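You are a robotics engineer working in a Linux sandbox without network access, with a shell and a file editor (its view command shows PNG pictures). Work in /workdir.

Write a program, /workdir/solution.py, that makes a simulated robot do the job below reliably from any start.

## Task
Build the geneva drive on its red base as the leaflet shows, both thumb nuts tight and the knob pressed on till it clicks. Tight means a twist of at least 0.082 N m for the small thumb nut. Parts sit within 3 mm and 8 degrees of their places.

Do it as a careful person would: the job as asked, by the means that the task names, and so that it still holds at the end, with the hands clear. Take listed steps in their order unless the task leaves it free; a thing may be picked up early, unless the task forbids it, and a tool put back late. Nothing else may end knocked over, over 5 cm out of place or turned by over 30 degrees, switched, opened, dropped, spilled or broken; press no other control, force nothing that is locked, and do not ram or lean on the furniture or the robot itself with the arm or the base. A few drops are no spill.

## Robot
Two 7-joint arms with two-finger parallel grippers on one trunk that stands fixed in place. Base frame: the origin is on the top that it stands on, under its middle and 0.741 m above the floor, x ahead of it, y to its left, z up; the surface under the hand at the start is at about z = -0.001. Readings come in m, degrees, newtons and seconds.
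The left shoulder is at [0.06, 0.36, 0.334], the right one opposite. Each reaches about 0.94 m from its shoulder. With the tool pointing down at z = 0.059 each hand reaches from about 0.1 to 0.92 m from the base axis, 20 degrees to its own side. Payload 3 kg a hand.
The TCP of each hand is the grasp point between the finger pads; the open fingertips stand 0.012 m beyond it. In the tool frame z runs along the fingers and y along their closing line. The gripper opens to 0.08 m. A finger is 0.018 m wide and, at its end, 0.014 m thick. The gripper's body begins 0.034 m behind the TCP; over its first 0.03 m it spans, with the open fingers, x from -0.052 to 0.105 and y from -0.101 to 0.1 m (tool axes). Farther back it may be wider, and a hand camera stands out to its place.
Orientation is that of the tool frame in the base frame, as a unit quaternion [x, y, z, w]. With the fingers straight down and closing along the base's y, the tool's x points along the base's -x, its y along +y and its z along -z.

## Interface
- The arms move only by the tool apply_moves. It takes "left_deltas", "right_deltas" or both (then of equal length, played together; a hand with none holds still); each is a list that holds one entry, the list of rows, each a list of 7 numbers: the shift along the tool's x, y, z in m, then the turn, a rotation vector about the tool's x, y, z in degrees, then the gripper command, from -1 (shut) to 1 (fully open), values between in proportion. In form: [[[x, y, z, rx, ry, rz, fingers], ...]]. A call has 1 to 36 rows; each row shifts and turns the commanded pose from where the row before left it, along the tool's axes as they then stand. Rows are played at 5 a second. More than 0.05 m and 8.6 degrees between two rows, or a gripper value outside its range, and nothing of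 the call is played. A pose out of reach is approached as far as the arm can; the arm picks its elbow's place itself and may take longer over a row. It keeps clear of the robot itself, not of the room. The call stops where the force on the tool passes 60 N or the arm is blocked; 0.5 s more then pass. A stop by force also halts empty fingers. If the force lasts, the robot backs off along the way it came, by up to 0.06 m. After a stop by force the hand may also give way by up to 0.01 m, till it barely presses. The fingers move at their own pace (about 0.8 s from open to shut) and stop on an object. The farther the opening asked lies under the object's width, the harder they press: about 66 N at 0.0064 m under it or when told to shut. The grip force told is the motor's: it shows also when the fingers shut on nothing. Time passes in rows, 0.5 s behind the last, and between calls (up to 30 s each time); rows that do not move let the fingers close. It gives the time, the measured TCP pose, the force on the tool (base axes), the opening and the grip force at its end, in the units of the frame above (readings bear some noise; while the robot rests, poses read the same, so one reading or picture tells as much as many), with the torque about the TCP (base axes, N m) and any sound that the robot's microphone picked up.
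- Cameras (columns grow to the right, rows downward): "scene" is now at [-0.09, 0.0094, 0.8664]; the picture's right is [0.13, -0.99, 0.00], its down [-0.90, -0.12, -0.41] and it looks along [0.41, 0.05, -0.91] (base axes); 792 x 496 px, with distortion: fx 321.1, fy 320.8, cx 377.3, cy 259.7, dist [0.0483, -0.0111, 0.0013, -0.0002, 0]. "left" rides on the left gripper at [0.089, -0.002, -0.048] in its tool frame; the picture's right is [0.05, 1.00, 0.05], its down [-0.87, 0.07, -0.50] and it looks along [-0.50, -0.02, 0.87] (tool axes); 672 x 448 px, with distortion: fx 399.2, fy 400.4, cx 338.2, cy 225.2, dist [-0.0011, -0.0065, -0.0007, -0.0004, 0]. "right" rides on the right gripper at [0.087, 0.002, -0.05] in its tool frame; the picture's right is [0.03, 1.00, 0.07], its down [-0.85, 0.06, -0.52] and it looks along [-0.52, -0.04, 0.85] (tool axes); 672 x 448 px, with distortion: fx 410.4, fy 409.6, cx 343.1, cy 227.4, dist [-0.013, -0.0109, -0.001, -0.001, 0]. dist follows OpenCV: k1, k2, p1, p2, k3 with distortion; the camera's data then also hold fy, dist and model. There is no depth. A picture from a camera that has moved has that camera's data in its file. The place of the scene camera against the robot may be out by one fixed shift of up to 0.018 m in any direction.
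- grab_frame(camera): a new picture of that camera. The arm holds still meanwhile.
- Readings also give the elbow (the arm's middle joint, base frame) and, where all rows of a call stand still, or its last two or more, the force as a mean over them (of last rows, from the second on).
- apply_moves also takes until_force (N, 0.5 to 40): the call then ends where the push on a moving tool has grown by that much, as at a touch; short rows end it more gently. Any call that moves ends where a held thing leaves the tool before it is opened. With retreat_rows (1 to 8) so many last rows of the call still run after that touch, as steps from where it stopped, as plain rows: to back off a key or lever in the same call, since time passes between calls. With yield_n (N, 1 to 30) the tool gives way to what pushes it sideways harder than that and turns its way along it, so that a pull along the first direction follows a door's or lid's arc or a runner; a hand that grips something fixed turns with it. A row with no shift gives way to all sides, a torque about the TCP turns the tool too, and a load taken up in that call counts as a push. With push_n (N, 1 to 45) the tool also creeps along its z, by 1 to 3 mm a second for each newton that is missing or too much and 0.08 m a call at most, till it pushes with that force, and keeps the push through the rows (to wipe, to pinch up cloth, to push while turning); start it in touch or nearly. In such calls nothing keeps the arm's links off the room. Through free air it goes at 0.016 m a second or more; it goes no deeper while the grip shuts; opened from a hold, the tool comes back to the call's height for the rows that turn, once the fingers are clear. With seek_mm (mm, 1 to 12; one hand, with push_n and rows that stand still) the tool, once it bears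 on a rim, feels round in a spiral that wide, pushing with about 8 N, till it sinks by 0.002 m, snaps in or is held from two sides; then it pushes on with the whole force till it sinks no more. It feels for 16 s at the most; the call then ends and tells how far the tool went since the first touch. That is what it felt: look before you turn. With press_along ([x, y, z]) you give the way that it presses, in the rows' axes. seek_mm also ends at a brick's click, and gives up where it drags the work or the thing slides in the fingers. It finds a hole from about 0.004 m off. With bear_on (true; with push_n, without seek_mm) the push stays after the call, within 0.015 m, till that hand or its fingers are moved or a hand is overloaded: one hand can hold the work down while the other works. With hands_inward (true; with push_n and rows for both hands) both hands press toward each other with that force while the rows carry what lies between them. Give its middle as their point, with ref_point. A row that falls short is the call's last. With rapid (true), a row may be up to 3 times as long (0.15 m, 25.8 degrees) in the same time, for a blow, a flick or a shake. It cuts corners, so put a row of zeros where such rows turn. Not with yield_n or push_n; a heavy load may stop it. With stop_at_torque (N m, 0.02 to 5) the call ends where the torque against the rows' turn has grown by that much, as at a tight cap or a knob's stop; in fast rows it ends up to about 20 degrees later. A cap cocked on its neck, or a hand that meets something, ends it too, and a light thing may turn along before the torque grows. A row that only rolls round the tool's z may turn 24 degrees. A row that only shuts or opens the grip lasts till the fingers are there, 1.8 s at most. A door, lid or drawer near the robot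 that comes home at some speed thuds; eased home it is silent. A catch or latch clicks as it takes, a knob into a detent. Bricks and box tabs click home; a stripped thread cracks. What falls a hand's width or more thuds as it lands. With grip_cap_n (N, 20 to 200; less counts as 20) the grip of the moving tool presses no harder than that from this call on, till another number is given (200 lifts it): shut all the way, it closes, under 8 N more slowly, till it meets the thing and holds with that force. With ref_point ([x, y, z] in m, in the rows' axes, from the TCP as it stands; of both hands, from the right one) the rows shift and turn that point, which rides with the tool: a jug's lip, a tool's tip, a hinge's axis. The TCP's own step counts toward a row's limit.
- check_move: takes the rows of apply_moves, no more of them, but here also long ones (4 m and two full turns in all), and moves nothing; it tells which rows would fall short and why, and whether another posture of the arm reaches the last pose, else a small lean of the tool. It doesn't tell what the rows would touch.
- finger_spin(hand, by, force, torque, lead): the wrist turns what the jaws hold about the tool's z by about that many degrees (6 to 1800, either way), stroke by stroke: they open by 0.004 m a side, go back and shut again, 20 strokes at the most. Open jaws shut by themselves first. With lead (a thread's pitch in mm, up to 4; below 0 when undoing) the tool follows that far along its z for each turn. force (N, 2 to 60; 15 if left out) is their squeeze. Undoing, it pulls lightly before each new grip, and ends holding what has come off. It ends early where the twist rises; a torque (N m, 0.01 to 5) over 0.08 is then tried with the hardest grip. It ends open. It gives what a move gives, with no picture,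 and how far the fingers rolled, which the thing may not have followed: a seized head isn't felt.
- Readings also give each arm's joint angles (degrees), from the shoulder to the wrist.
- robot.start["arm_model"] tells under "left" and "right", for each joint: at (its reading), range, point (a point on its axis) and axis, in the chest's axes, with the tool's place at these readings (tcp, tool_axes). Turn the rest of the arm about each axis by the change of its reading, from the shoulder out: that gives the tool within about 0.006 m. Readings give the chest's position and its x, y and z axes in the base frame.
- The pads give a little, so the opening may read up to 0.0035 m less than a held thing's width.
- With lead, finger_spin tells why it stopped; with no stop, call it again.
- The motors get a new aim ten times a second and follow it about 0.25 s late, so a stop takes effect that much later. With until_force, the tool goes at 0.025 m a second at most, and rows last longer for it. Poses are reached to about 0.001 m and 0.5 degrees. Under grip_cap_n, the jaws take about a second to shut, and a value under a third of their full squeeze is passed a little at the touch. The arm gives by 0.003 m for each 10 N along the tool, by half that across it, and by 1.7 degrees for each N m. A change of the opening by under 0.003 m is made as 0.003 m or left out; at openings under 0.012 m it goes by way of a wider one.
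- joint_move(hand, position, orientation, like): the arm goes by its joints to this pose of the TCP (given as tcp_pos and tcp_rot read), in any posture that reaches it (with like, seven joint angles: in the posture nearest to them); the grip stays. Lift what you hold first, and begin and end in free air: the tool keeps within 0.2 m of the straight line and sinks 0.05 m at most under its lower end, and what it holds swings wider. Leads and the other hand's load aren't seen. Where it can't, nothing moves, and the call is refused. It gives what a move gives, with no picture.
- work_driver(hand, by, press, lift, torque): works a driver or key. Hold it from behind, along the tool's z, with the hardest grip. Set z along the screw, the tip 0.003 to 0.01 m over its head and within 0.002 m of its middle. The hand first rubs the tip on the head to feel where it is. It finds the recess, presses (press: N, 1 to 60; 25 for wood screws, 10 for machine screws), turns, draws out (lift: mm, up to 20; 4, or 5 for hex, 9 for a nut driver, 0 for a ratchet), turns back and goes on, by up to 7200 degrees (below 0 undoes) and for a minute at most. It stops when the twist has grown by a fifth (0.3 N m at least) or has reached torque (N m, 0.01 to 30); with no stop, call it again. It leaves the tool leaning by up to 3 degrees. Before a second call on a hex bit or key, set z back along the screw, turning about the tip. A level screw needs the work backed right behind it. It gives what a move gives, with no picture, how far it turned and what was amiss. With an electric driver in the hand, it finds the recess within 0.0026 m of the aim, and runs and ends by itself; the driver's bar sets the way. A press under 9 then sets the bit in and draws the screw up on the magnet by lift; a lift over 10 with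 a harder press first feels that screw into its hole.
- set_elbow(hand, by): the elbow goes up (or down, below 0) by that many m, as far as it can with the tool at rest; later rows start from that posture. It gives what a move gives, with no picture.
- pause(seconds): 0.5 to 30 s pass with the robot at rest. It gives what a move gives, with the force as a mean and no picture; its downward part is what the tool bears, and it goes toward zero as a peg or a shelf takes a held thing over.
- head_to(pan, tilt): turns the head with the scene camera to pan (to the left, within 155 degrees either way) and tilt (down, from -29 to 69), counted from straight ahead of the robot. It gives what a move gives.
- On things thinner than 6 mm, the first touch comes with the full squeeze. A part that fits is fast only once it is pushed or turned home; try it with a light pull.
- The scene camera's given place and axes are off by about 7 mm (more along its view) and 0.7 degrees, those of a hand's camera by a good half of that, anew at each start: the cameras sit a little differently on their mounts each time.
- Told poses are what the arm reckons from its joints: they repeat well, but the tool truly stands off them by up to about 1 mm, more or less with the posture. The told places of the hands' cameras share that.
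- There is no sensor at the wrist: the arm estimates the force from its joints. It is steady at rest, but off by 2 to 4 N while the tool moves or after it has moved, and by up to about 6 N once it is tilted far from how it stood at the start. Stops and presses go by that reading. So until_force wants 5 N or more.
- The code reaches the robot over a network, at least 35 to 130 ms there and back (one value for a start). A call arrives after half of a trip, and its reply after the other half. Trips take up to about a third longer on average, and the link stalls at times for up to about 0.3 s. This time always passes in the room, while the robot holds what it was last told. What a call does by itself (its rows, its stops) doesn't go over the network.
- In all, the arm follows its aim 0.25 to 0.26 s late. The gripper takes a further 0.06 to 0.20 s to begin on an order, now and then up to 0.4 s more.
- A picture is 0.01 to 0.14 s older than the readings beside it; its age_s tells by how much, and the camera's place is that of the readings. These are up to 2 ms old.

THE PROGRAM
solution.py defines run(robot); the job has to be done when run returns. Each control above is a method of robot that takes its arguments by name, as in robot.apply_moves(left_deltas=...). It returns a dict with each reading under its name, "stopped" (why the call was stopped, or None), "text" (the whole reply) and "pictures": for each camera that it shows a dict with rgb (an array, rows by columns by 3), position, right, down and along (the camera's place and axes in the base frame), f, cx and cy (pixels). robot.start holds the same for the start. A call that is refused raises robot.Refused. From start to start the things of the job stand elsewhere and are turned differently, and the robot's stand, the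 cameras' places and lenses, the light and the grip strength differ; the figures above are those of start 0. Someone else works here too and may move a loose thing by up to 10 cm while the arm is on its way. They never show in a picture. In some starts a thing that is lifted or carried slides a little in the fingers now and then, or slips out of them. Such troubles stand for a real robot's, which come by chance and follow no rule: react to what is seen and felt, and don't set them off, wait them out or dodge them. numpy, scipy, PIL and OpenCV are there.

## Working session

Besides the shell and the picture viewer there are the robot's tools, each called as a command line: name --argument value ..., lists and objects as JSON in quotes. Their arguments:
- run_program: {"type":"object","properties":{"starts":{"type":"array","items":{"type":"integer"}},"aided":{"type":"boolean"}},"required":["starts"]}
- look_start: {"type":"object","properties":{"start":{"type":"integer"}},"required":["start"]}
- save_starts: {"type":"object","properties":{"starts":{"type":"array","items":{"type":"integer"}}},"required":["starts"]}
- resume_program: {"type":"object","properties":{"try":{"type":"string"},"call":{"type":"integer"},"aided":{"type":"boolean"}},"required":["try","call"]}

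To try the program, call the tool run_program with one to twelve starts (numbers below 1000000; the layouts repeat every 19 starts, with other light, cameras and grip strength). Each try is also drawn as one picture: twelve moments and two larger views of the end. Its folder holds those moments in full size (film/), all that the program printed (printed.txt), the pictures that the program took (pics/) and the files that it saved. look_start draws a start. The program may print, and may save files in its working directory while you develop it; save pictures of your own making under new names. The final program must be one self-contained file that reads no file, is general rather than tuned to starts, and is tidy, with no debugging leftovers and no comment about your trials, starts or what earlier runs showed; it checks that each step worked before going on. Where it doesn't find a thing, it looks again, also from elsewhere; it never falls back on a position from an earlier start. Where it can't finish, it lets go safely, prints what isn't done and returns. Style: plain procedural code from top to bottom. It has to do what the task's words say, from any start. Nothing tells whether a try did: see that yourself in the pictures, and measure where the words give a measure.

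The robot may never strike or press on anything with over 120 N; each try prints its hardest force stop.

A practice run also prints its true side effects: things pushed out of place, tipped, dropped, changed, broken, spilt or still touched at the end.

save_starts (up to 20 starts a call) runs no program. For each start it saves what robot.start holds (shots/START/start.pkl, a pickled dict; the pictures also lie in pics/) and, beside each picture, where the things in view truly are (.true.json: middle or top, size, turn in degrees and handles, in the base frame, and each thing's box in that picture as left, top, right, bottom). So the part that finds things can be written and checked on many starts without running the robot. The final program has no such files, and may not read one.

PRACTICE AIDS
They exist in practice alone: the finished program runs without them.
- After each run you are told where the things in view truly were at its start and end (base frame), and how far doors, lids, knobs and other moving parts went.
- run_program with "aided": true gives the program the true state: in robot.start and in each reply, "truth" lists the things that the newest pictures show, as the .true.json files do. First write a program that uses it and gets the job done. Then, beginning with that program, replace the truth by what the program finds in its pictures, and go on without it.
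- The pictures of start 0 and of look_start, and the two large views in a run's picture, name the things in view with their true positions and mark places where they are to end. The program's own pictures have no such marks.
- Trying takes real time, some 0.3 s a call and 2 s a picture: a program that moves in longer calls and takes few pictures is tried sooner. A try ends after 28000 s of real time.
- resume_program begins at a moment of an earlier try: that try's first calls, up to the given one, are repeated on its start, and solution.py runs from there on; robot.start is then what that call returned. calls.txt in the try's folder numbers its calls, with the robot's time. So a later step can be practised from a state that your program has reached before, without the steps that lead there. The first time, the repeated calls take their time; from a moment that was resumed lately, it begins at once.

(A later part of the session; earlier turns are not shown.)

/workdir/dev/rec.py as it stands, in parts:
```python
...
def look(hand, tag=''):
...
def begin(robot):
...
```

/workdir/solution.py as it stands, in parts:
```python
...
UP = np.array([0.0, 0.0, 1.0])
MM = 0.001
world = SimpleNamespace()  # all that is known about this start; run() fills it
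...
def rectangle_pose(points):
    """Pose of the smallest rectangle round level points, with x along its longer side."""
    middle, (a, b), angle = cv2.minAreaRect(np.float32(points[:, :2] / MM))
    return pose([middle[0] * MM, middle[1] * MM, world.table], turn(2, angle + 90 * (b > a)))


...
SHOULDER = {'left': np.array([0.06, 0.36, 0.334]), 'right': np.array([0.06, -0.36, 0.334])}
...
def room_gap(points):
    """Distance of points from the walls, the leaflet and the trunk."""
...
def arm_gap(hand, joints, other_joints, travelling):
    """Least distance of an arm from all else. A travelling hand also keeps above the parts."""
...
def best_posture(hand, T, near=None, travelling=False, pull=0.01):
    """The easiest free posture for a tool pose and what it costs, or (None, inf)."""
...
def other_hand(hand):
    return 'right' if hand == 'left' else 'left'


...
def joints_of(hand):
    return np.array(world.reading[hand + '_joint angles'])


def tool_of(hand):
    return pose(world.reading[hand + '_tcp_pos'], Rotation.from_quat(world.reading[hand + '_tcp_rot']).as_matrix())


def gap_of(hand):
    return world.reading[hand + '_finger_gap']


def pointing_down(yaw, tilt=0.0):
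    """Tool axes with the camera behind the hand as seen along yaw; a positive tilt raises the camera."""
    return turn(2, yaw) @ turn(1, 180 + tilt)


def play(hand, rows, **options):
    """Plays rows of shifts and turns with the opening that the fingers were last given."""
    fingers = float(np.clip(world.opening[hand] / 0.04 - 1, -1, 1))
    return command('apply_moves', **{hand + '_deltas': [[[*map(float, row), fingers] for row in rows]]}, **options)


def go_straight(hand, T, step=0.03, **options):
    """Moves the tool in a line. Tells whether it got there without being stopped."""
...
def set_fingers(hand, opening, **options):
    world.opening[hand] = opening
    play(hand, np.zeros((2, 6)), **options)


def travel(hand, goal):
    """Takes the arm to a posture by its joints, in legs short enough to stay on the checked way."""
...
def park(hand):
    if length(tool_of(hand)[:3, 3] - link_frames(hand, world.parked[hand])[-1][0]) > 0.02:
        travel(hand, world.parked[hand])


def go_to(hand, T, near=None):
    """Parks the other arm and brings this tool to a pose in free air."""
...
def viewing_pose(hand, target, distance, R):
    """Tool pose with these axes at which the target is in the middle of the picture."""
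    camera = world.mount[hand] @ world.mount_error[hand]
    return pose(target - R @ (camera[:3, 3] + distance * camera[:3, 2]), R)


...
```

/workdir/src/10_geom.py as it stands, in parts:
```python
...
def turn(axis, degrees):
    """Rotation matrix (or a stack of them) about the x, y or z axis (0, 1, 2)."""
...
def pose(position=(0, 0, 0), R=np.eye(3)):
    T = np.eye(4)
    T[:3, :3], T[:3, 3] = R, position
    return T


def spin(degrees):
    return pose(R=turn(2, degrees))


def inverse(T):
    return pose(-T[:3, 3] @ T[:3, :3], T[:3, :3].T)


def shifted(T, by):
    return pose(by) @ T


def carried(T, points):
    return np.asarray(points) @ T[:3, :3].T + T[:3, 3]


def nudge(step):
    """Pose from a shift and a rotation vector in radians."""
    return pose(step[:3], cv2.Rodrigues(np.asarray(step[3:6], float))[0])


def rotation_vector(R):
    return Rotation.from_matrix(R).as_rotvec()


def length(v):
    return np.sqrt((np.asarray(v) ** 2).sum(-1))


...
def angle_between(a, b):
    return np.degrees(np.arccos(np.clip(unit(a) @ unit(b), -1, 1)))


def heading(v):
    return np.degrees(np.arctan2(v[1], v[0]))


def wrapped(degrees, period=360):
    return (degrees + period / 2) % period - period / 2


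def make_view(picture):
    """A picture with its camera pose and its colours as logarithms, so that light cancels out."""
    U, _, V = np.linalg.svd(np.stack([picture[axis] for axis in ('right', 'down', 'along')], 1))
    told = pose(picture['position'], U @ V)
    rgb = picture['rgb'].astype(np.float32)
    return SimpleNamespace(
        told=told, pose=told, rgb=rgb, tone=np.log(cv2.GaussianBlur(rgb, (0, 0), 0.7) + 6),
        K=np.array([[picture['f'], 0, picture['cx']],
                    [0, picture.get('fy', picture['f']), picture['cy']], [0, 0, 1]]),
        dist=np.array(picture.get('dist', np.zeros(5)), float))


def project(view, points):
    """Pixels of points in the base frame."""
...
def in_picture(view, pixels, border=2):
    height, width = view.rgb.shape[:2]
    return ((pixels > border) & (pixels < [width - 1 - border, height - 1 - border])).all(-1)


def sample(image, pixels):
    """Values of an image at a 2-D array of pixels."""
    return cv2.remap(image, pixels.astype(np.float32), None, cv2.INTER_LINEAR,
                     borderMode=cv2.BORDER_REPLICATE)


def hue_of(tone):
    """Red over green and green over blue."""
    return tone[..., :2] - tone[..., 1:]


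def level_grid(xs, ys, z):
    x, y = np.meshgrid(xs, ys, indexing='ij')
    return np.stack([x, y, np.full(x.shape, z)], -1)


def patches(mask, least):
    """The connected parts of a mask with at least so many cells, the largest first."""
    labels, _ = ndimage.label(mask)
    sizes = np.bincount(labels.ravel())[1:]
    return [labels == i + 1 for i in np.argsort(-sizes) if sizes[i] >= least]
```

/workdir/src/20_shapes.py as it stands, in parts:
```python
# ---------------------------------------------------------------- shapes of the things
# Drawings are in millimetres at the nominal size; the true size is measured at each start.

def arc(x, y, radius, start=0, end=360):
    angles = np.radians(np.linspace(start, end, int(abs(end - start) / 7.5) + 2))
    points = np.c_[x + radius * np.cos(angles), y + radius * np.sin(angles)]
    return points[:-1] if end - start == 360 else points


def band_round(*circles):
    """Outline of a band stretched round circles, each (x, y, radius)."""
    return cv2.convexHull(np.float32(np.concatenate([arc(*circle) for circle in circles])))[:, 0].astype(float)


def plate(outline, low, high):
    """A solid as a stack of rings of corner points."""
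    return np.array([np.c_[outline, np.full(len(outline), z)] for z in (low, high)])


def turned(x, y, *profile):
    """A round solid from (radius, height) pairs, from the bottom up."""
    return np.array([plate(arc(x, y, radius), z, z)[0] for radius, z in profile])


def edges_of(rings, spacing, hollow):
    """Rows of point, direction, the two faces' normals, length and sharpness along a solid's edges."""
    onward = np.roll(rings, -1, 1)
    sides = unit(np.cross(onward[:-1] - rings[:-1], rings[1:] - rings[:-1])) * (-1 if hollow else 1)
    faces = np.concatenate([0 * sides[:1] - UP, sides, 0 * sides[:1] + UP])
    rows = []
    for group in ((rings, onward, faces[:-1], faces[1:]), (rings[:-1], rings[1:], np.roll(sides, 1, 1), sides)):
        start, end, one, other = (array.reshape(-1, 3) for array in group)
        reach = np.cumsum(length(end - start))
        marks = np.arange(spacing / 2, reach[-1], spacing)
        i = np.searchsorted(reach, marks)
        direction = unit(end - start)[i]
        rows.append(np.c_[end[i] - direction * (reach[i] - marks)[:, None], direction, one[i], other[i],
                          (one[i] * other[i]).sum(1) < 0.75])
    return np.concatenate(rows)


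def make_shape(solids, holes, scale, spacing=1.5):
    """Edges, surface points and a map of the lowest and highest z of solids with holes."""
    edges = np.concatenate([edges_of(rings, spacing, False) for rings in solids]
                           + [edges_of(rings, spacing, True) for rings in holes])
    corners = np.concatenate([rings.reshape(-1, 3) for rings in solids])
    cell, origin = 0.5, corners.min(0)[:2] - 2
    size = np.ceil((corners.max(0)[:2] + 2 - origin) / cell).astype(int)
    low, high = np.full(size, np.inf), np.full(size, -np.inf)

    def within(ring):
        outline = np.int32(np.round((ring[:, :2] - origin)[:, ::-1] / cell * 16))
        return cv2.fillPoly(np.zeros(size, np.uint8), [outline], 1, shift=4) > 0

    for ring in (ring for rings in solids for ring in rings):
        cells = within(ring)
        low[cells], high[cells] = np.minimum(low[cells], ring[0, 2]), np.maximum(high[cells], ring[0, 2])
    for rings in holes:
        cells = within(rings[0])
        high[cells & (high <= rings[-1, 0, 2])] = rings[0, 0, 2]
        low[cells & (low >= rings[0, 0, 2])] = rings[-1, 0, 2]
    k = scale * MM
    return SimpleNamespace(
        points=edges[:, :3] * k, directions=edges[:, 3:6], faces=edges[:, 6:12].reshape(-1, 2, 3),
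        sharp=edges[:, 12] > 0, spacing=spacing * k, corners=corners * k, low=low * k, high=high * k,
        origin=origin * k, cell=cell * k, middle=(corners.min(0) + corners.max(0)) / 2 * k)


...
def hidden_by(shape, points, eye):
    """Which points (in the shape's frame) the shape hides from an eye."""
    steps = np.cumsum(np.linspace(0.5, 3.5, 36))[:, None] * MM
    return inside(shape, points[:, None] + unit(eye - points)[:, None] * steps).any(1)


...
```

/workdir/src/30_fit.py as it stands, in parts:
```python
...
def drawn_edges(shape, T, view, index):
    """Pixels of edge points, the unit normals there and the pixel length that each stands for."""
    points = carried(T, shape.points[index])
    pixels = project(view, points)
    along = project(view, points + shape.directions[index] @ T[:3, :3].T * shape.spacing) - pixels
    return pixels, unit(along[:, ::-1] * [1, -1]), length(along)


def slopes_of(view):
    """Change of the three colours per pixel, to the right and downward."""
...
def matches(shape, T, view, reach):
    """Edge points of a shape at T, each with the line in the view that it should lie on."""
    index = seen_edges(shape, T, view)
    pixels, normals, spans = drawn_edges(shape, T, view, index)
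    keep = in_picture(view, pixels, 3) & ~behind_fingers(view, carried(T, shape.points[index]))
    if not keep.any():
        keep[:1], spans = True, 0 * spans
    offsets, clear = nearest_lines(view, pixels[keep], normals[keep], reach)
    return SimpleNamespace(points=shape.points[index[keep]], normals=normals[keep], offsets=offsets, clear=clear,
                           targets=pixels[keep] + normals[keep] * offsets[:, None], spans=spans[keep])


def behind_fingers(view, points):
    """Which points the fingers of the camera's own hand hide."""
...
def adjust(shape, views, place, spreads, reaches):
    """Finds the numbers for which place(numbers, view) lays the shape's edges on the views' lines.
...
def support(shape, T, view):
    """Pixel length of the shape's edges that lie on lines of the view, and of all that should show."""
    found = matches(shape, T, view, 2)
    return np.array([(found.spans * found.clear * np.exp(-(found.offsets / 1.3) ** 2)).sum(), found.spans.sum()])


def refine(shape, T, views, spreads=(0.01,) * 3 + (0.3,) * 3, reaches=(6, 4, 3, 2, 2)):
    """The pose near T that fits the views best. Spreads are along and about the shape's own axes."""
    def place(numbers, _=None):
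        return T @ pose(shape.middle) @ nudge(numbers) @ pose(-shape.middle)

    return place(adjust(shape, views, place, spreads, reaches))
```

View /workdir/dev/a.png

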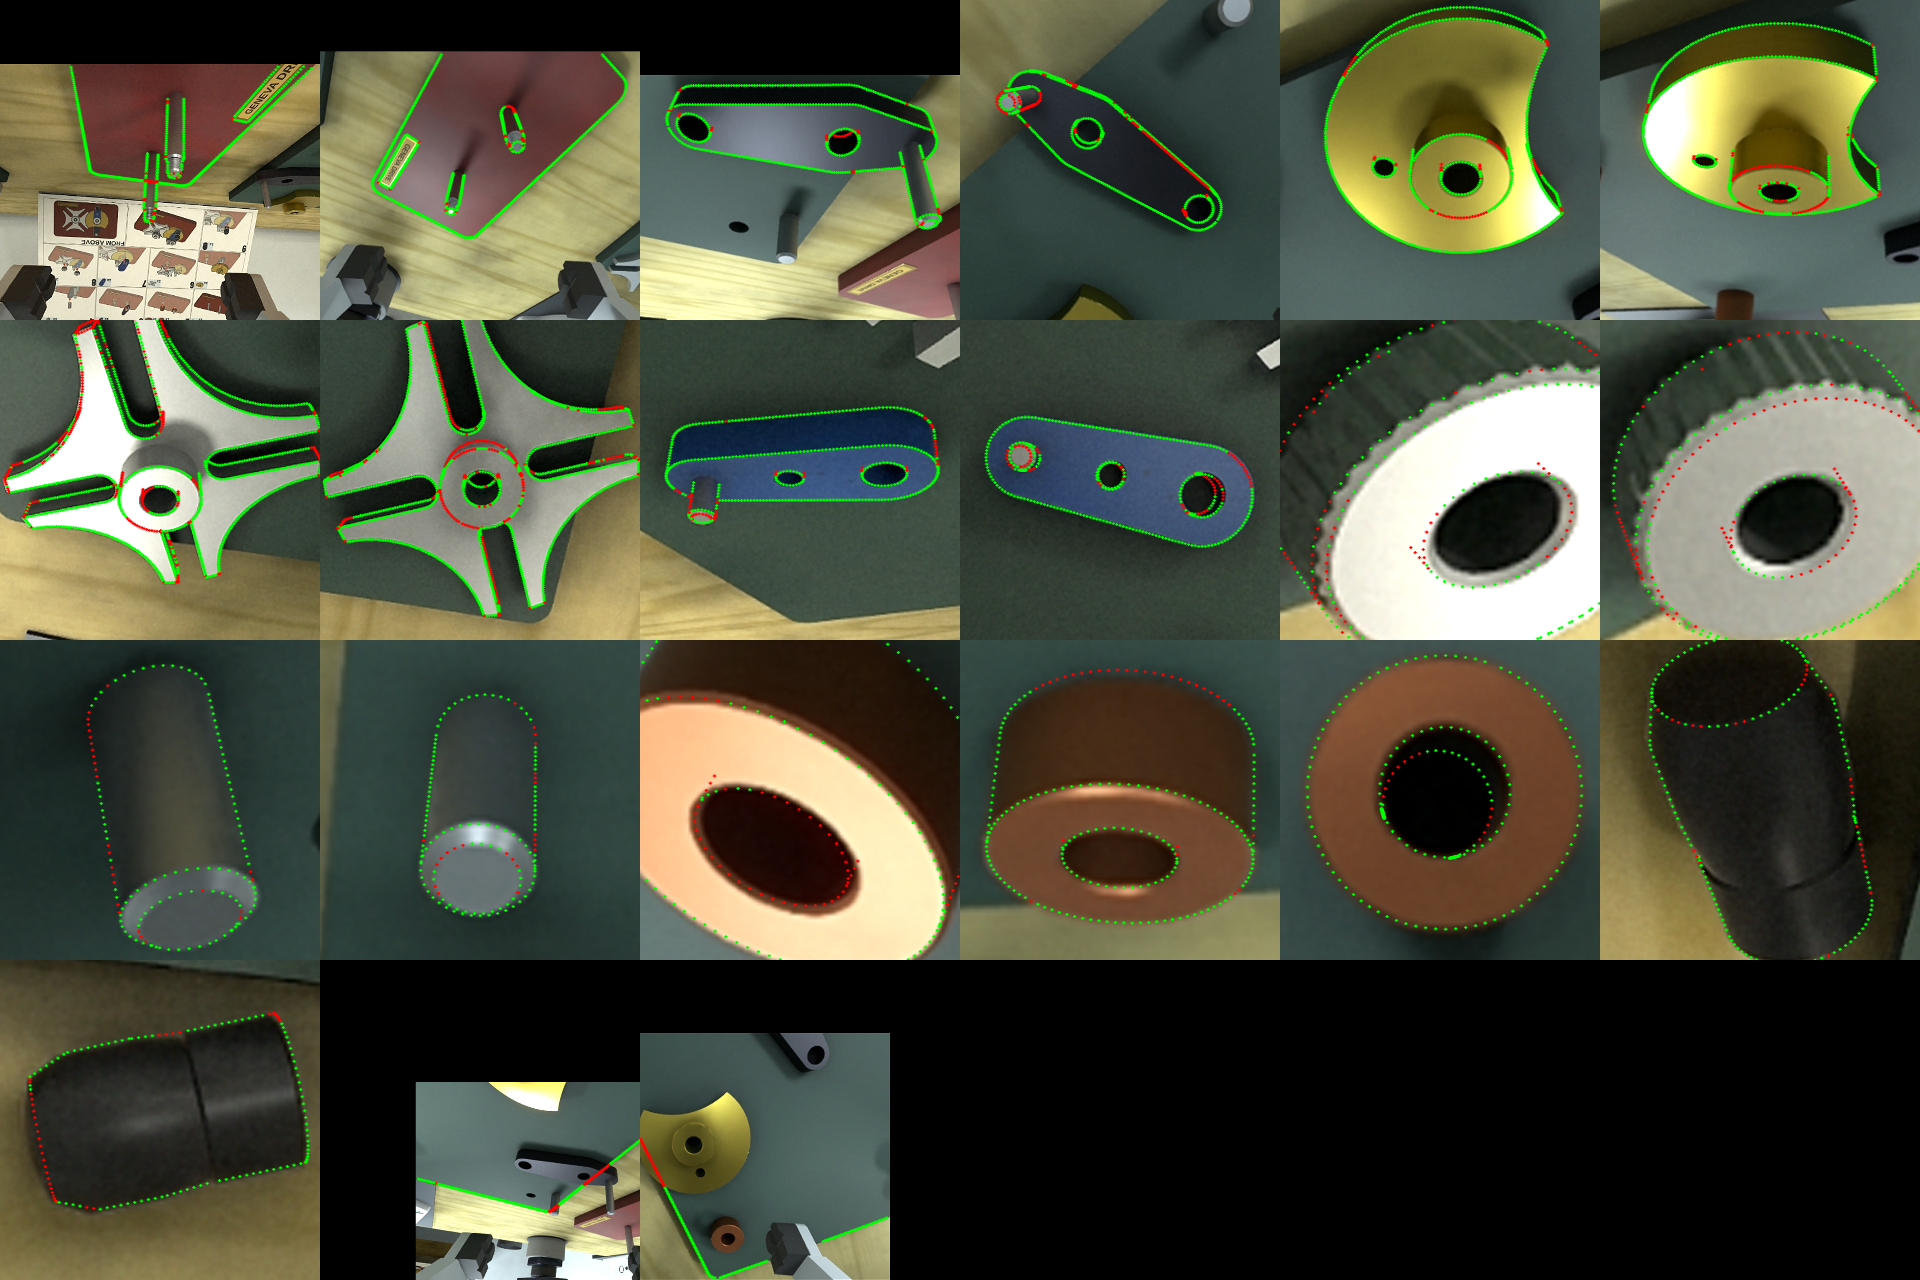

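```bash
cd /workdir; python3 - <<'EOF'
import re
s=open('src/20_shapes.py').read()
s=s.replace('''    rows = []
    for group in ((rings, onward, faces[:-1], faces[1:]), (rings[:-1], rings[1:], np.roll(sides, 1, 1), sides)):
''','''    round_about, upward = (rings, onward, faces[:-1], faces[1:]), (rings[:-1], rings[1:], np.roll(sides, 1, 1), sides)
    rows = []
    for group in [round_about] if hollow else [round_about, upward]:
''').replace("normals, length and sharpness","normals and sharpness")
s=s.replace('''    k = scale * MM
    return SimpleNamespace(
''','''    cells = np.argwhere(np.isfinite(high[::8, ::8]) & np.isfinite(low[::8, ::8])) * 8
    tops = np.c_[cells * cell + origin, high[cells[:, 0], cells[:, 1]]]
    k = scale * MM
    return SimpleNamespace(
        skin=np.concatenate([tops, edges[edges[:, 12] > 0, :3][::2]]) * k,
''')
s+='''

def bore(x, radius, low, high):
    return plate(arc(x, 0, radius), low, high)


def peg(x, radius, low, high):
    return turned(x, 0, (radius, low), (radius, high - 0.9), (radius - 0.9, high))


def rounded_plate(half_length, half_width, radius, thickness):
    return plate(band_round(*[(x * (half_length - radius), y * (half_width - radius), radius)
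                              for x in (-1, 1) for y in (-1, 1)]), 0, thickness)


def bite(radius, cut):
    """The arc that a circle round the other post cuts out of a disc, and the half angle that it takes."""
    apart = 2 * POST_X
    taken, swept = (np.degrees(np.arccos((a * a + apart ** 2 - b * b) / (2 * a * apart)))
                    for a, b in ((radius, cut), (cut, radius)))
    return arc(apart, 0, cut, 180 + swept, 180 - swept), taken


def make_shapes(scale):
    hollow, taken = bite(37.1, 49.5)
    cam = np.concatenate([hollow[1:-1], arc(0, 0, 37.1, taken, 360 - taken)])
    slot = np.concatenate([[[48, -5.3]], arc(19.7, 0, 5.3, 270, 90), [[48, 5.3]]]) @ turn(2, 45)[:2, :2].T
    quarter = np.concatenate([bite(48.3, 37.6)[0], slot])
    star = np.concatenate([quarter @ turn(2, angle)[:2, :2].T for angle in (0, 90, 180, 270)])
    posts = [turned(x, 0, (5, 14), (5, top - 11), (3.9, top - 8.6), (3.9, top - 2.5), (3, top))
             for x, top in ((-POST_X, TALL_POST), (POST_X, SHORT_POST))]
    label = plate(np.array([[28, -55], [88, -55], [88, -43], [28, -43]]), 14, 14.5)
    drawings = {
        'base': ([rounded_plate(100, 60, 12, 14), *posts, label], []),
        'board': ([rounded_plate(110, 100, 8, 12)], []),
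        'short collar': ([bore(0, 11.9, 0, 12)], [bore(0, 5.2, 0, 12)]),
        'tall collar': ([bore(0, 10.9, 0, 23)], [bore(0, 5.2, 0, 23)]),
        'drive arm': ([plate(band_round((0, 0, 13), (48, 0, 8), (-22, 0, 8)), 0, 10), peg(-22, 3, 10, 40)],
                      [bore(0, 5.2, 0, 10), bore(48, 5.1, 2.8, 10)]),
        'drive pin': ([turned(0, 0, (3.9, 0), (5, 1.1), (5, 24), (3.9, 25.1))], []),
        'lock cam': ([plate(cam, 0, 10), bore(0, 13, 10, 21.8)], [bore(0, 5.2, 0, 21.8), bore(-22, 3.2, 0, 10)]),
        'star wheel': ([plate(star, 0, 8), bore(0, 11.9, 8, 19.8)], [bore(0, 5.2, 0, 19.8)]),
        'crank': ([plate(band_round((0, 0, 12), (-42, 0, 9.5)), 0, 10), peg(-42, 3, 10, 20)],
                  [bore(0, 5.2, 0, 10), bore(-22, 3.2, 0, 10)]),
        'nut': ([bore(0, 8.5, 0, 5.5), bore(0, 12.8, 5.5, 16.5)], [bore(0, 4.4, 0, 16.5)]),
        'knob': ([bore(0, 8.9, 0, 10.5), turned(0, 0, (8.4, 10.5), (9.3, 17), (9.4, 25), (7.4, 28.8), (3, 30.4))],
                 [bore(0, 3.5, 0, 10)])}
    return {kind: make_shape(*drawing, scale, 2.5 if kind in ('base', 'board') else 1.2)
            for kind, drawing in drawings.items()}
'''
s=s.replace('''the true size is measured at each start.
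''','''the true size is measured at each start.

POST_X, TALL_POST, SHORT_POST = 34, 77.7, 66.7

''')
open('src/20_shapes.py','w').write(s)

s=open('src/30_fit.py').read()
s=s.replace('''    keep = in_picture(view, pixels, 3) & ~behind_fingers(view, carried(T, shape.points[index]))
''','''    points = carried(T, shape.points[index])
    keep = in_picture(view, pixels, 3) & ~behind_fingers(view, points)
    for other, place in view.others:
        if other is not shape:
            back = inverse(place)
            keep[keep] = ~hidden_by(other, carried(back, points[keep] + MM * UP), carried(back, view.pose[:3, 3]))
''')
open('src/30_fit.py','w').write(s)
s=open('src/10_geom.py').read()
s=s.replace("told=told, pose=told, rgb=rgb,","told=told, pose=told, others=[], rgb=rgb,")
open('src/10_geom.py','w').write(s)
EOF
cat > src/60_calib.py <<'EOF'
# ---------------------------------------------------------------- measuring the base and the hands' cameras

def view_from(hand, target, distance, yaws, tilts):
    """Looks at a target with the first tilt that has a free posture at one of the yaws. None if there is none."""
    for tilt in tilts:
        choices = []
        for yaw in yaws:
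            T = viewing_pose(hand, target, distance, pointing_down(yaw, tilt))
            choices.append(best_posture(hand, T, joints_of(hand), travelling=True))
        for goal, _ in sorted(choices, key=lambda choice: choice[1])[:2]:
            if goal is not None:
                try:
                    park(other_hand(hand))
                    travel(hand, goal)
                    return look(hand)
                except Trouble as trouble:
                    print(trouble)
    return None


def base_in(view):
    """Rough pose and scale of the base from its red outline, or None."""
    grid = level_grid(*[np.arange(c - 0.2, c + 0.2, 0.002) for c in world.base[:2, 3]], world.table + 0.014)
    pixels = project(view, grid)
    redness = sample(hue_of(view.tone)[..., 0], pixels)
    shown = in_picture(view, pixels) & (room_gap(grid) > 0)
    red = patches(ndimage.binary_opening(shown & (redness > np.median(redness[shown]) + 0.2), iterations=3), 3500)
    if not red:
        return None
    T = rectangle_pose(grid[red[0]])
    return T, np.clip(np.ptp(carried(inverse(T), grid[red[0]]), axis=0).sum() / 0.318, 0.88, 1.12)


def agreement(shape, T, views):
    """The share of a shape's edges that the views confirm."""
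    confirmed, expected = sum(support(shape, T, view) for view in views)
    return confirmed / max(expected, 1.0)


def measure_base(hand, size_known):
    """Finds the base, the size of all parts and this camera's true place together, from several sides."""
    outward = heading(world.base[:3, 3] - SHOULDER[hand])
    first = view_from(hand, world.base[:3, 3], 0.3, outward + np.array([-80, 80]), (25, 10, 0))
    rough = base_in(first) if first else None
    if rough is None:
        return False
    scale = world.scale if size_known else rough[1]
    shape = make_shapes(scale)['base']
    level = (0.01, 0.01, 0.01, 1e-5, 1e-5, 0.1)
    start = max((refine(shape, rough[0] @ spin(yaw), [first], level, (12, 8, 5, 3, 2)) for yaw in (0, 180)),
                key=lambda T: agreement(shape, T, [first]))
    side = np.sign(wrapped(heading(-first.tool[:3, 0]) - outward))
    views = [first] + [
        view_from(hand, carried(start, [0, 0, 0.02]), distance, outward + side * (yaw + np.array([0, 15])), (tilt, 10))
        for yaw, tilt, distance in ((70, -10, 0.19), (0, 35, 0.19), (-10, 0, 0.19), (-95, 0, 0.19))]
    views = [view for view in views if view]

    def place(numbers, view):
        view.pose = view.told @ nudge(numbers[5:])
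        return shifted(start, numbers[:3]) @ spin(np.degrees(numbers[3])) @ np.diag([1 + numbers[4]] * 3 + [1])

    spreads = [0.01] * 3 + [0.1, 0.0002 if size_known else 0.03] + [0.004] * 3 + [0.008] * 3
    numbers = adjust(shape, views, place, spreads, (24, 24, 16, 12, 8, 6, 4, 3, 2, 2))
    if len(views) < 4 or min(agreement(shape, place(numbers, view), [view]) for view in views) < 0.35:
        return False
    world.mount_error[hand] = nudge(numbers[5:])
    world.scale = scale * (1 + numbers[4])
    world.shapes = make_shapes(world.scale)
    world.base = shifted(start, numbers[:3]) @ spin(np.degrees(numbers[3]))
    world.table = world.base[2, 3]
    return True
EOF
cat > src/70_grip.py <<'EOF'
# ---------------------------------------------------------------- choosing a grip

FINGERTIP = 0.012


def hand_boxes(opening):
    """The gripper as boxes (least corner, greatest corner) in the tool frame."""
    half = opening / 2
    return np.array([
        [(-0.009, half, -0.01), (0.009, half + 0.014, FINGERTIP)],
        [(-0.0105, half + 0.003, -0.034), (0.0105, half + 0.027, -0.01)],
        [(-0.024, -0.103, -0.1), (0.024, 0.103, -0.034)],
        [(-0.052, -0.025, -0.1), (0.0, 0.025, -0.045)],
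        [(0.0, -0.015, -0.1), (0.08, 0.015, -0.058)]])


def hand_gap(hand, T, opening, points):
    """Least distance of the gripper at T from the table and from these points."""
    boxes, lens = hand_boxes(opening), (world.mount[hand] @ world.mount_error[hand])[:3, 3] + [0.003, 0, -0.008]
    upward = np.r_[T[2, 0], -abs(T[2, 1]), T[2, 2]]
    gap = T[2, 3] - world.table + min((boxes * upward).min(1).sum(1).min(), lens @ T[2, :3] - 0.02)
    if len(points):
        local = carried(inverse(T), points)
        gap = min(gap, length(local - lens).min() - 0.02)
        local[:, 1] = np.abs(local[:, 1])
        gap = min(gap, np.maximum(boxes[:, None, 0] - local, local - boxes[:, None, 1]).max(2).min())
    return gap
EOF
cat > dev/ex5.py <<'EOF'

TRUE = {'crank': 'blue crank', 'nut': 'small thumb nut', 'knob': 'crank knob', 'base': 'model base'}
_command = command
def command(name, **kw):
    try:
        return _command(name, **kw)
    except Trouble:
        if name == 'joint_move': print('REFUSED', joints_of(kw['hand']), np.round(kw['like']), arm_gap(kw['hand'], np.array([kw['like']]), joints_of(other_hand(kw['hand'])), False))
        raise
def extra():
    return [l for l in world.reading['text'].split('\n') if not l.startswith(('left_', 'right_', 'chest', 'head', 'time', 'left joints', 'right joints'))]
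def status(h, tag, want=None):
    t = tool_of(h)
    e = '' if want is None else f'err {(t[:3, 3] - want[:3, 3]) * 1000} rot {np.degrees(rotation_vector(t[:3, :3] @ want[:3, :3].T))}'
    print(' ', tag, e, 'F', world.reading[h + '_contact_force'], 'M', world.reading[h + '_ft_torque'], 'gap', gap_of(h), world.reading[h + '_grasp_force'], *extra())

def main(robot):
    np.set_printoptions(precision=2)
    TT = begin(robot)
    rough = world.base
    for i, h in enumerate(('right', 'left')):
        print(measure_base(h, i > 0), world.scale, world.base[:3, 3] * 1000, heading(world.base[:, 0]), world.mount_error[h][:3, 3] * 1000, rotation_vector(world.mount_error[h][:3, :3]) * 1000, world.reading['time'])
    world.leaflet = shifted(world.leaflet, world.base[:3, 3] - rough[:3, 3])
    k = world.scale * MM
    built = []
    jobs = [('short collar', 0, 'left', (-34, 0, 14), None, 24, 4, 77.7), ('tall collar', 0, 'left', (34, 0, 14), None, 22, 12, 66.7),
            ('drive arm', 0, 'left', (-34, 0, 26), 90, 26, 1.5, 77.7), ('drive pin', 0, 'left', (-34, 48, 28.8), None, 10, 12, 36),
            ('lock cam', 0, 'left', (-34, 0, 36), 90, 26, 11.5, 77.7), ('star wheel', 0, 'right', (34, 0, 37), 0, 24, 10.5, 66.7),
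            ('crank', 0, 'right', (-34, 0, 58), 90, 24, 1.5, 77.7), ('nut', 0, 'right', (-34, 0, 68), None, 26, 6, 77.7),
            ('nut', 1, 'right', (34, 0, 57), None, 26, 6, 66.7), ('knob', 0, 'right', (-34, -42, 68), None, 19, 8, 78)]
    for kind, idx, h, seat, yaw, width, tip, entry in jobs:
        print('==', kind, world.reading['time'])
        shape = world.shapes[kind]
        t = TT[TRUE.get(kind, kind)][idx]
        for attempt in range(3):
            c = np.array(t['centre']); az = heading(c - SHOULDER[h])
            views = [view_from(h, c, 0.16, az + np.arange(-90, 91, 30), (35, 25)), view_from(h, c, 0.15, az + np.arange(-90, 91, 30), (0, 10, 20))]
            t = min((u for u in views[-1].truth if u['name'] == t['name']), key=lambda u: length(u['centre'] - c))
            if length(t['centre'] - c) < 0.002: break
        Rs = [turn(2, t['yaw'])] if kind != 'knob' else [turn(2, a) @ turn(0, 90) for a in range(0, 360, 15)]
        T = max((refine(shape, pose(c, R) @ pose(-shape.middle), views) for R in Rs), key=lambda T: agreement(shape, T, views))
        print('  fit', agreement(shape, T, views), (carried(T, shape.middle) - c) * 1000, angle_between(T[:3, 2], UP))
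        if kind != 'knob': T = pose(T[:3, 3] + shape.middle[2] * (T[:3, 2] - UP), turn(2, heading(T[:, 0])))
        obstacles = np.concatenate([carried(P, world.shapes[n].skin) for n, P in built + [('base', world.base)]])
        best = None
        for gy in (range(0, 360, 30) if yaw is None or kind == 'star wheel' else (0, 180)):
            G = pose([0, 0, tip * k + FINGERTIP], pointing_down(gy))
            if kind == 'knob':
                G = pose([0, 0, 0.021], pointing_down(heading(T[2, :3]), -45)); G[:3, 3] += T[2, :3] * 0.0075
            q, cost = best_posture(h, T @ G, joints_of(h))
            for py in (range(0, 360, 30) if yaw is None else (0, 90, 180, 270) if kind == 'star wheel' else (yaw,)):
                S = pose(np.array(seat) * k, turn(2, py))
                q2, c2 = best_posture(h, world.base @ S @ G, q, pull=0.003)
                up = max(0, entry * k + 0.003 - (S @ G)[2, 3] - 0.034)
                if np.isfinite(cost + c2) and (best is None or cost + c2 < best[0]) and hand_gap(h, shifted(world.base @ S @ G, up * UP), width * k + 0.006, obstacles) > 0.0008:
                    best = cost + c2, G, S, q, q2, up
        _, G, S, q, q2, up = best
        set_fingers(h, width * k + 0.012)
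        go_to(h, shifted(T @ G, 0.07 * UP), q)
        go_straight(h, shifted(T @ G, 0.015 * UP))
        go_straight(h, T @ G, step=0.004, until_force=10); status(h, 'at grasp', T @ G)
        set_fingers(h, 0.0); status(h, 'shut', T @ G)
        H = inverse(tool_of(h)) @ T
        H[1, 3] -= carried(H, [0, 0, G[2, 3] - 0.006])[1]
        go_straight(h, shifted(T @ G, 0.09 * UP))
        above = (max(entry, 70) - seat[2]) * k
        go_to(h, shifted(world.base @ S @ G, (above + 0.03) * UP), q2)
        go_straight(h, shifted(world.base @ S @ G, ((entry - seat[2]) * k + 0.012) * UP))
        v = look(h, 'held|' + kind)
        P = refine(shape, v.tool @ H, [v], (0.0005,) * 3 + (0.01, 0.01, 0.1))
        D = inverse(v.tool @ H) @ P
        print('  in hand', agreement(shape, P, [v]), D[:3, 3] * 1000, np.degrees(rotation_vector(D[:3, :3])))
        v.others = [(shape, P)] + [(world.shapes[n], Q) for n, Q in built]
        B = refine(world.shapes['base'], world.base, [v], (0.001, 0.001, 0.0002, 1e-5, 1e-5, 0.01))
        print('  base', agreement(world.shapes['base'], B, [v]), (B[:3, 3] - world.base[:3, 3]) * 1000, heading(B[:, 0]) - heading(world.base[:, 0]))
        H = inverse(v.tool) @ P
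        goal = B @ S
        if kind in ('drive pin', 'knob'):
            n = 'drive arm' if kind == 'drive pin' else 'crank'
            A = refine(world.shapes[n], dict(built)[n], [v], (0.001, 0.001, 0.0002, 1e-5, 1e-5, 0.03))
            goal[:3, 3] = carried(A, np.array([48, 0, 2.8] if kind == 'drive pin' else [-42, 0, 10]) * k)
            print('  host', agreement(world.shapes[n], A, [v]), (goal[:3, 3] - (B @ S)[:3, 3]) * 1000)
        want = goal @ inverse(H)
        w = shifted(want, ((entry - seat[2]) * k + 0.003) * UP)
        go_straight(h, w, step=0.002); status(h, 'over', w)
        ok = go_straight(h, shifted(want, (up if up else -0.002) * UP), step=0.002, until_force=8); status(h, 'down', want)
        if kind == 'nut':
            for i in range(3):
                command('finger_spin', hand=h, by=1800, force=15, torque=0.15, lead=1.25); status(h, f'spin {world.reading["time"]}', want)
                if tool_of(h)[2, 3] - want[2, 3] < 0.0012: break
            world.aim[h] = tool_of(h)
        elif kind in ('drive pin', 'knob'):
            for f in (10, 25, 40):
                play(h, np.zeros((10, 6)), push_n=f, press_along=(-tool_of(h)[2, :3]).tolist()); status(h, f'push {f}', want)
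            world.aim[h] = tool_of(h)
        elif tool_of(h)[2, 3] - want[2, 3] > up + 0.002:
            play(h, np.zeros((10, 6)), push_n=10, seek_mm=3); status(h, 'seek', want)
            world.aim[h] = tool_of(h)
        set_fingers(h, width * k + 0.007); status(h, 'open', want)
        go_straight(h, shifted(world.aim[h], 0.03 * UP), step=0.01)
        go_straight(h, shifted(world.aim[h], (0.15 - world.aim[h][2, 3]) * UP))
        v = look(h, 'placed|' + kind)
        world.base = refine(world.shapes['base'], world.base, [v], (0.003, 0.003, 0.00002, 1e-5, 1e-5, 0.03), (10, 6, 4, 2, 2))
        P = refine(shape, world.base @ S, [v], (0.0005, 0.0005, 0.001, 0.001, 0.001, 0.1))
        built.append((kind, P))
        D = inverse(world.base @ S) @ P
        print('  placed', agreement(shape, P, [v]), D[:3, 3] * 1000, np.degrees(rotation_vector(D[:3, :3])))
        print('  true', [(u['name'], u['centre'], u['yaw'], u['tilt']) for u in v.truth if u['name'] in ('model base', t['name'], 'drive arm')], 'want', carried(world.base @ S, shape.middle) * 1000)
EOF
cat src/[0-8]*.py dev/rec.py dev/ex5.py > solution.py
```

```text
(no output)
```

run_program --starts '[15]' --aided true

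```text
start 15: the program ran to its end; ended at 444 s after 219 calls; force stops 0; side effects: none; picture: runs/007_start15/film.png
truly, at the start (base frame, m): model base middle [0.356, 0.058, 0.033], turned 34.0 degrees; short collar middle [0.3, 0.32, 0.011], turned 127.0 degrees; tall collar middle [0.468, 0.392, 0.017], turned -51.0 degrees; drive arm middle [0.424, 0.377, 0.026], turned -78.0 degrees; drive pin middle [0.312, 0.245, 0.011], turned -124.0 degrees; lock cam middle [0.492, 0.323, 0.016], turned 90.0 degrees; star wheel middle [0.319, -0.151, 0.015], turned 167.0 degrees; blue crank middle [0.419, -0.181, 0.015], turned -63.0 degrees; small thumb nut middle [0.392, -0.357, 0.014], turned -51.0 degrees; small thumb nut middle [0.2, -0.285, 0.014], turned -136.0 degrees; crank knob middle [0.411, -0.234, 0.015], turned 135.0 degrees; geneva drive leaflet middle [0.644, 0.099, 0.125], turned -100.0 degrees; cam board middle [0.389, 0.31, -0.001], turned -88.0 degrees; star board middle [0.312, -0.249, -0.001], turned -97.0 degrees
truly, at the end (base frame, m): model base middle [0.356, 0.057, 0.033], turned 34.0 degrees; tall collar middle [0.385, 0.076, 0.019], turned -115.0 degrees; drive arm middle [0.32, 0.049, 0.04], turned 122.0 degrees; drive pin middle [0.301, 0.08, 0.034], turned 152.0 degrees; lock cam middle [0.33, 0.033, 0.041], turned 124.0 degrees; star wheel middle [0.385, 0.077, 0.041], turned -146.0 degrees; blue crank middle [0.338, 0.02, 0.062], turned 123.0 degrees; small thumb nut middle [0.327, 0.038, 0.072], turned -138.0 degrees; small thumb nut middle [0.2, -0.285, 0.014], turned -136.0 degrees; crank knob middle [0.411, -0.234, 0.015], turned 135.0 degrees; star board middle [0.312, -0.249, -0.001], turned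 -98.0 degrees
0.   0.5  0.06] rot [ 0.07 -0.28 -0.17] F [1.5, -2.0, 4.3] M [0.08, 0.24, 0.03] gap 0.0235 33.3
  open err [ 0.    0.5  -0.04] rot [ 0.07 -0.28 -0.17] F [2.3, -0.7, 0.4] M [0.13, 0.21, 0.07] gap 0.0314 0.0
  placed 0.5740200668258125 [-0.39  0.09  1.17] [ 0.   -0.   -0.34]
  true [('model base', [0.356, 0.058, 0.033], 34.0, 0), ('drive arm', [0.32, 0.05, 0.04], 122.0, 0), ('blue crank', [0.338, 0.021, 0.062], 123.0, 3)] want [337.58  21.57  62.2 ]
== nut 273.1
  fit 0.640543042561453 [ 0.64 -0.06 -0.94] 1.3257218531945987
  at grasp err [0.07 0.15 0.54] rot [-0.    0.   -0.21] F [1.8, -0.9, 2.5] M [0.07, 0.09, 0.14] gap 0.0384 0.0
  shut err [0.07 0.15 0.44] rot [-0.    0.   -0.21] F [1.6, -0.8, 2.6] M [0.07, 0.11, 0.14] gap 0.026 33.3
  in hand 0.500760017661976 [-0.01  0.22  0.54] [ 0.26 -0.1  -1.39]
  base 0.6928499546297606 [ 0.35 -0.15  0.29] -0.02314103207093865
  over err [ 0.18 -0.28  0.15] rot [0.21 0.02 0.13] F [0.4, -2.5, 2.3] M [0.23, 0.0, 0.09] gap 0.026 33.0
  down err [-0.22 -0.18  8.27] rot [0.21 0.02 0.13] F [1.4, -2.0, 1.6] M [0.21, 0.12, 0.09] gap 0.026 33.4 stopped in row 4 (right hand): the force on the tool changed by as much as was asked; the commanded pose now lies on the row's line, as far along as the tool got
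  spin 356.8 err [0.08 0.02 3.67] rot [  -1.15    0.55 -150.34] F [0.5, 0.7, 0.5] M [0.0, 0.13, 0.05] gap 0.0412 0.0 fingers rolled: 1050.0 strokes: 7
  spin 428.2 err [-0.62  0.22 -0.73] rot [ -0.33   1.42 -98.16] F [2.1, -0.5, -0.2] M [0.17, 0.11, 0.1] gap 0.0406 0.2 fingers rolled: 852.0 strokes: 7 stopped: the twist at the wrist rose to the torque asked for
  open err [-0.62  0.22 -0.73] rot [ -0.33   1.42 -98.16] F [2.0, -0.5, -0.2] M [0.17, 0.12, 0.08] gap 0.0336 0.1
  placed 0.684910773077959 [0.38 0.25 0.6 ] [-0.   -0.    0.28]
  true [('model base', [0.356, 0.057, 0.033], 34.0, 0), ('drive arm', [0.32, 0.049, 0.04], 122.0, 0), ('small thumb nut', [0.327, 0.038, 0.072], -138.0, 0), ('small thumb nut', [0.2, -0.285, 0.014], -136.0, 0)] want [326.48  36.93  70.64]
== nut 431.7
  fit 0.6056200308217354 [-0.18  0.13 -1.53] 2.7561773123774134
Traceback (most recent call last):
  File "solution.py", line 871, in run
    main(robot)
    ~~~~^^^^^^^
  File "solution.py", line 933, in main
    go_to(h, shifted(T @ G, 0.07 * UP), q)
    ~~~~~^^^^^^^^^^^^^^^^^^^^^^^^^^^^^^^^^
  File "solution.py", line 717, in go_to
    raise Trouble(f'the {hand} arm does not reach there')
<run_path>.Trouble: the right arm does not reach there
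```

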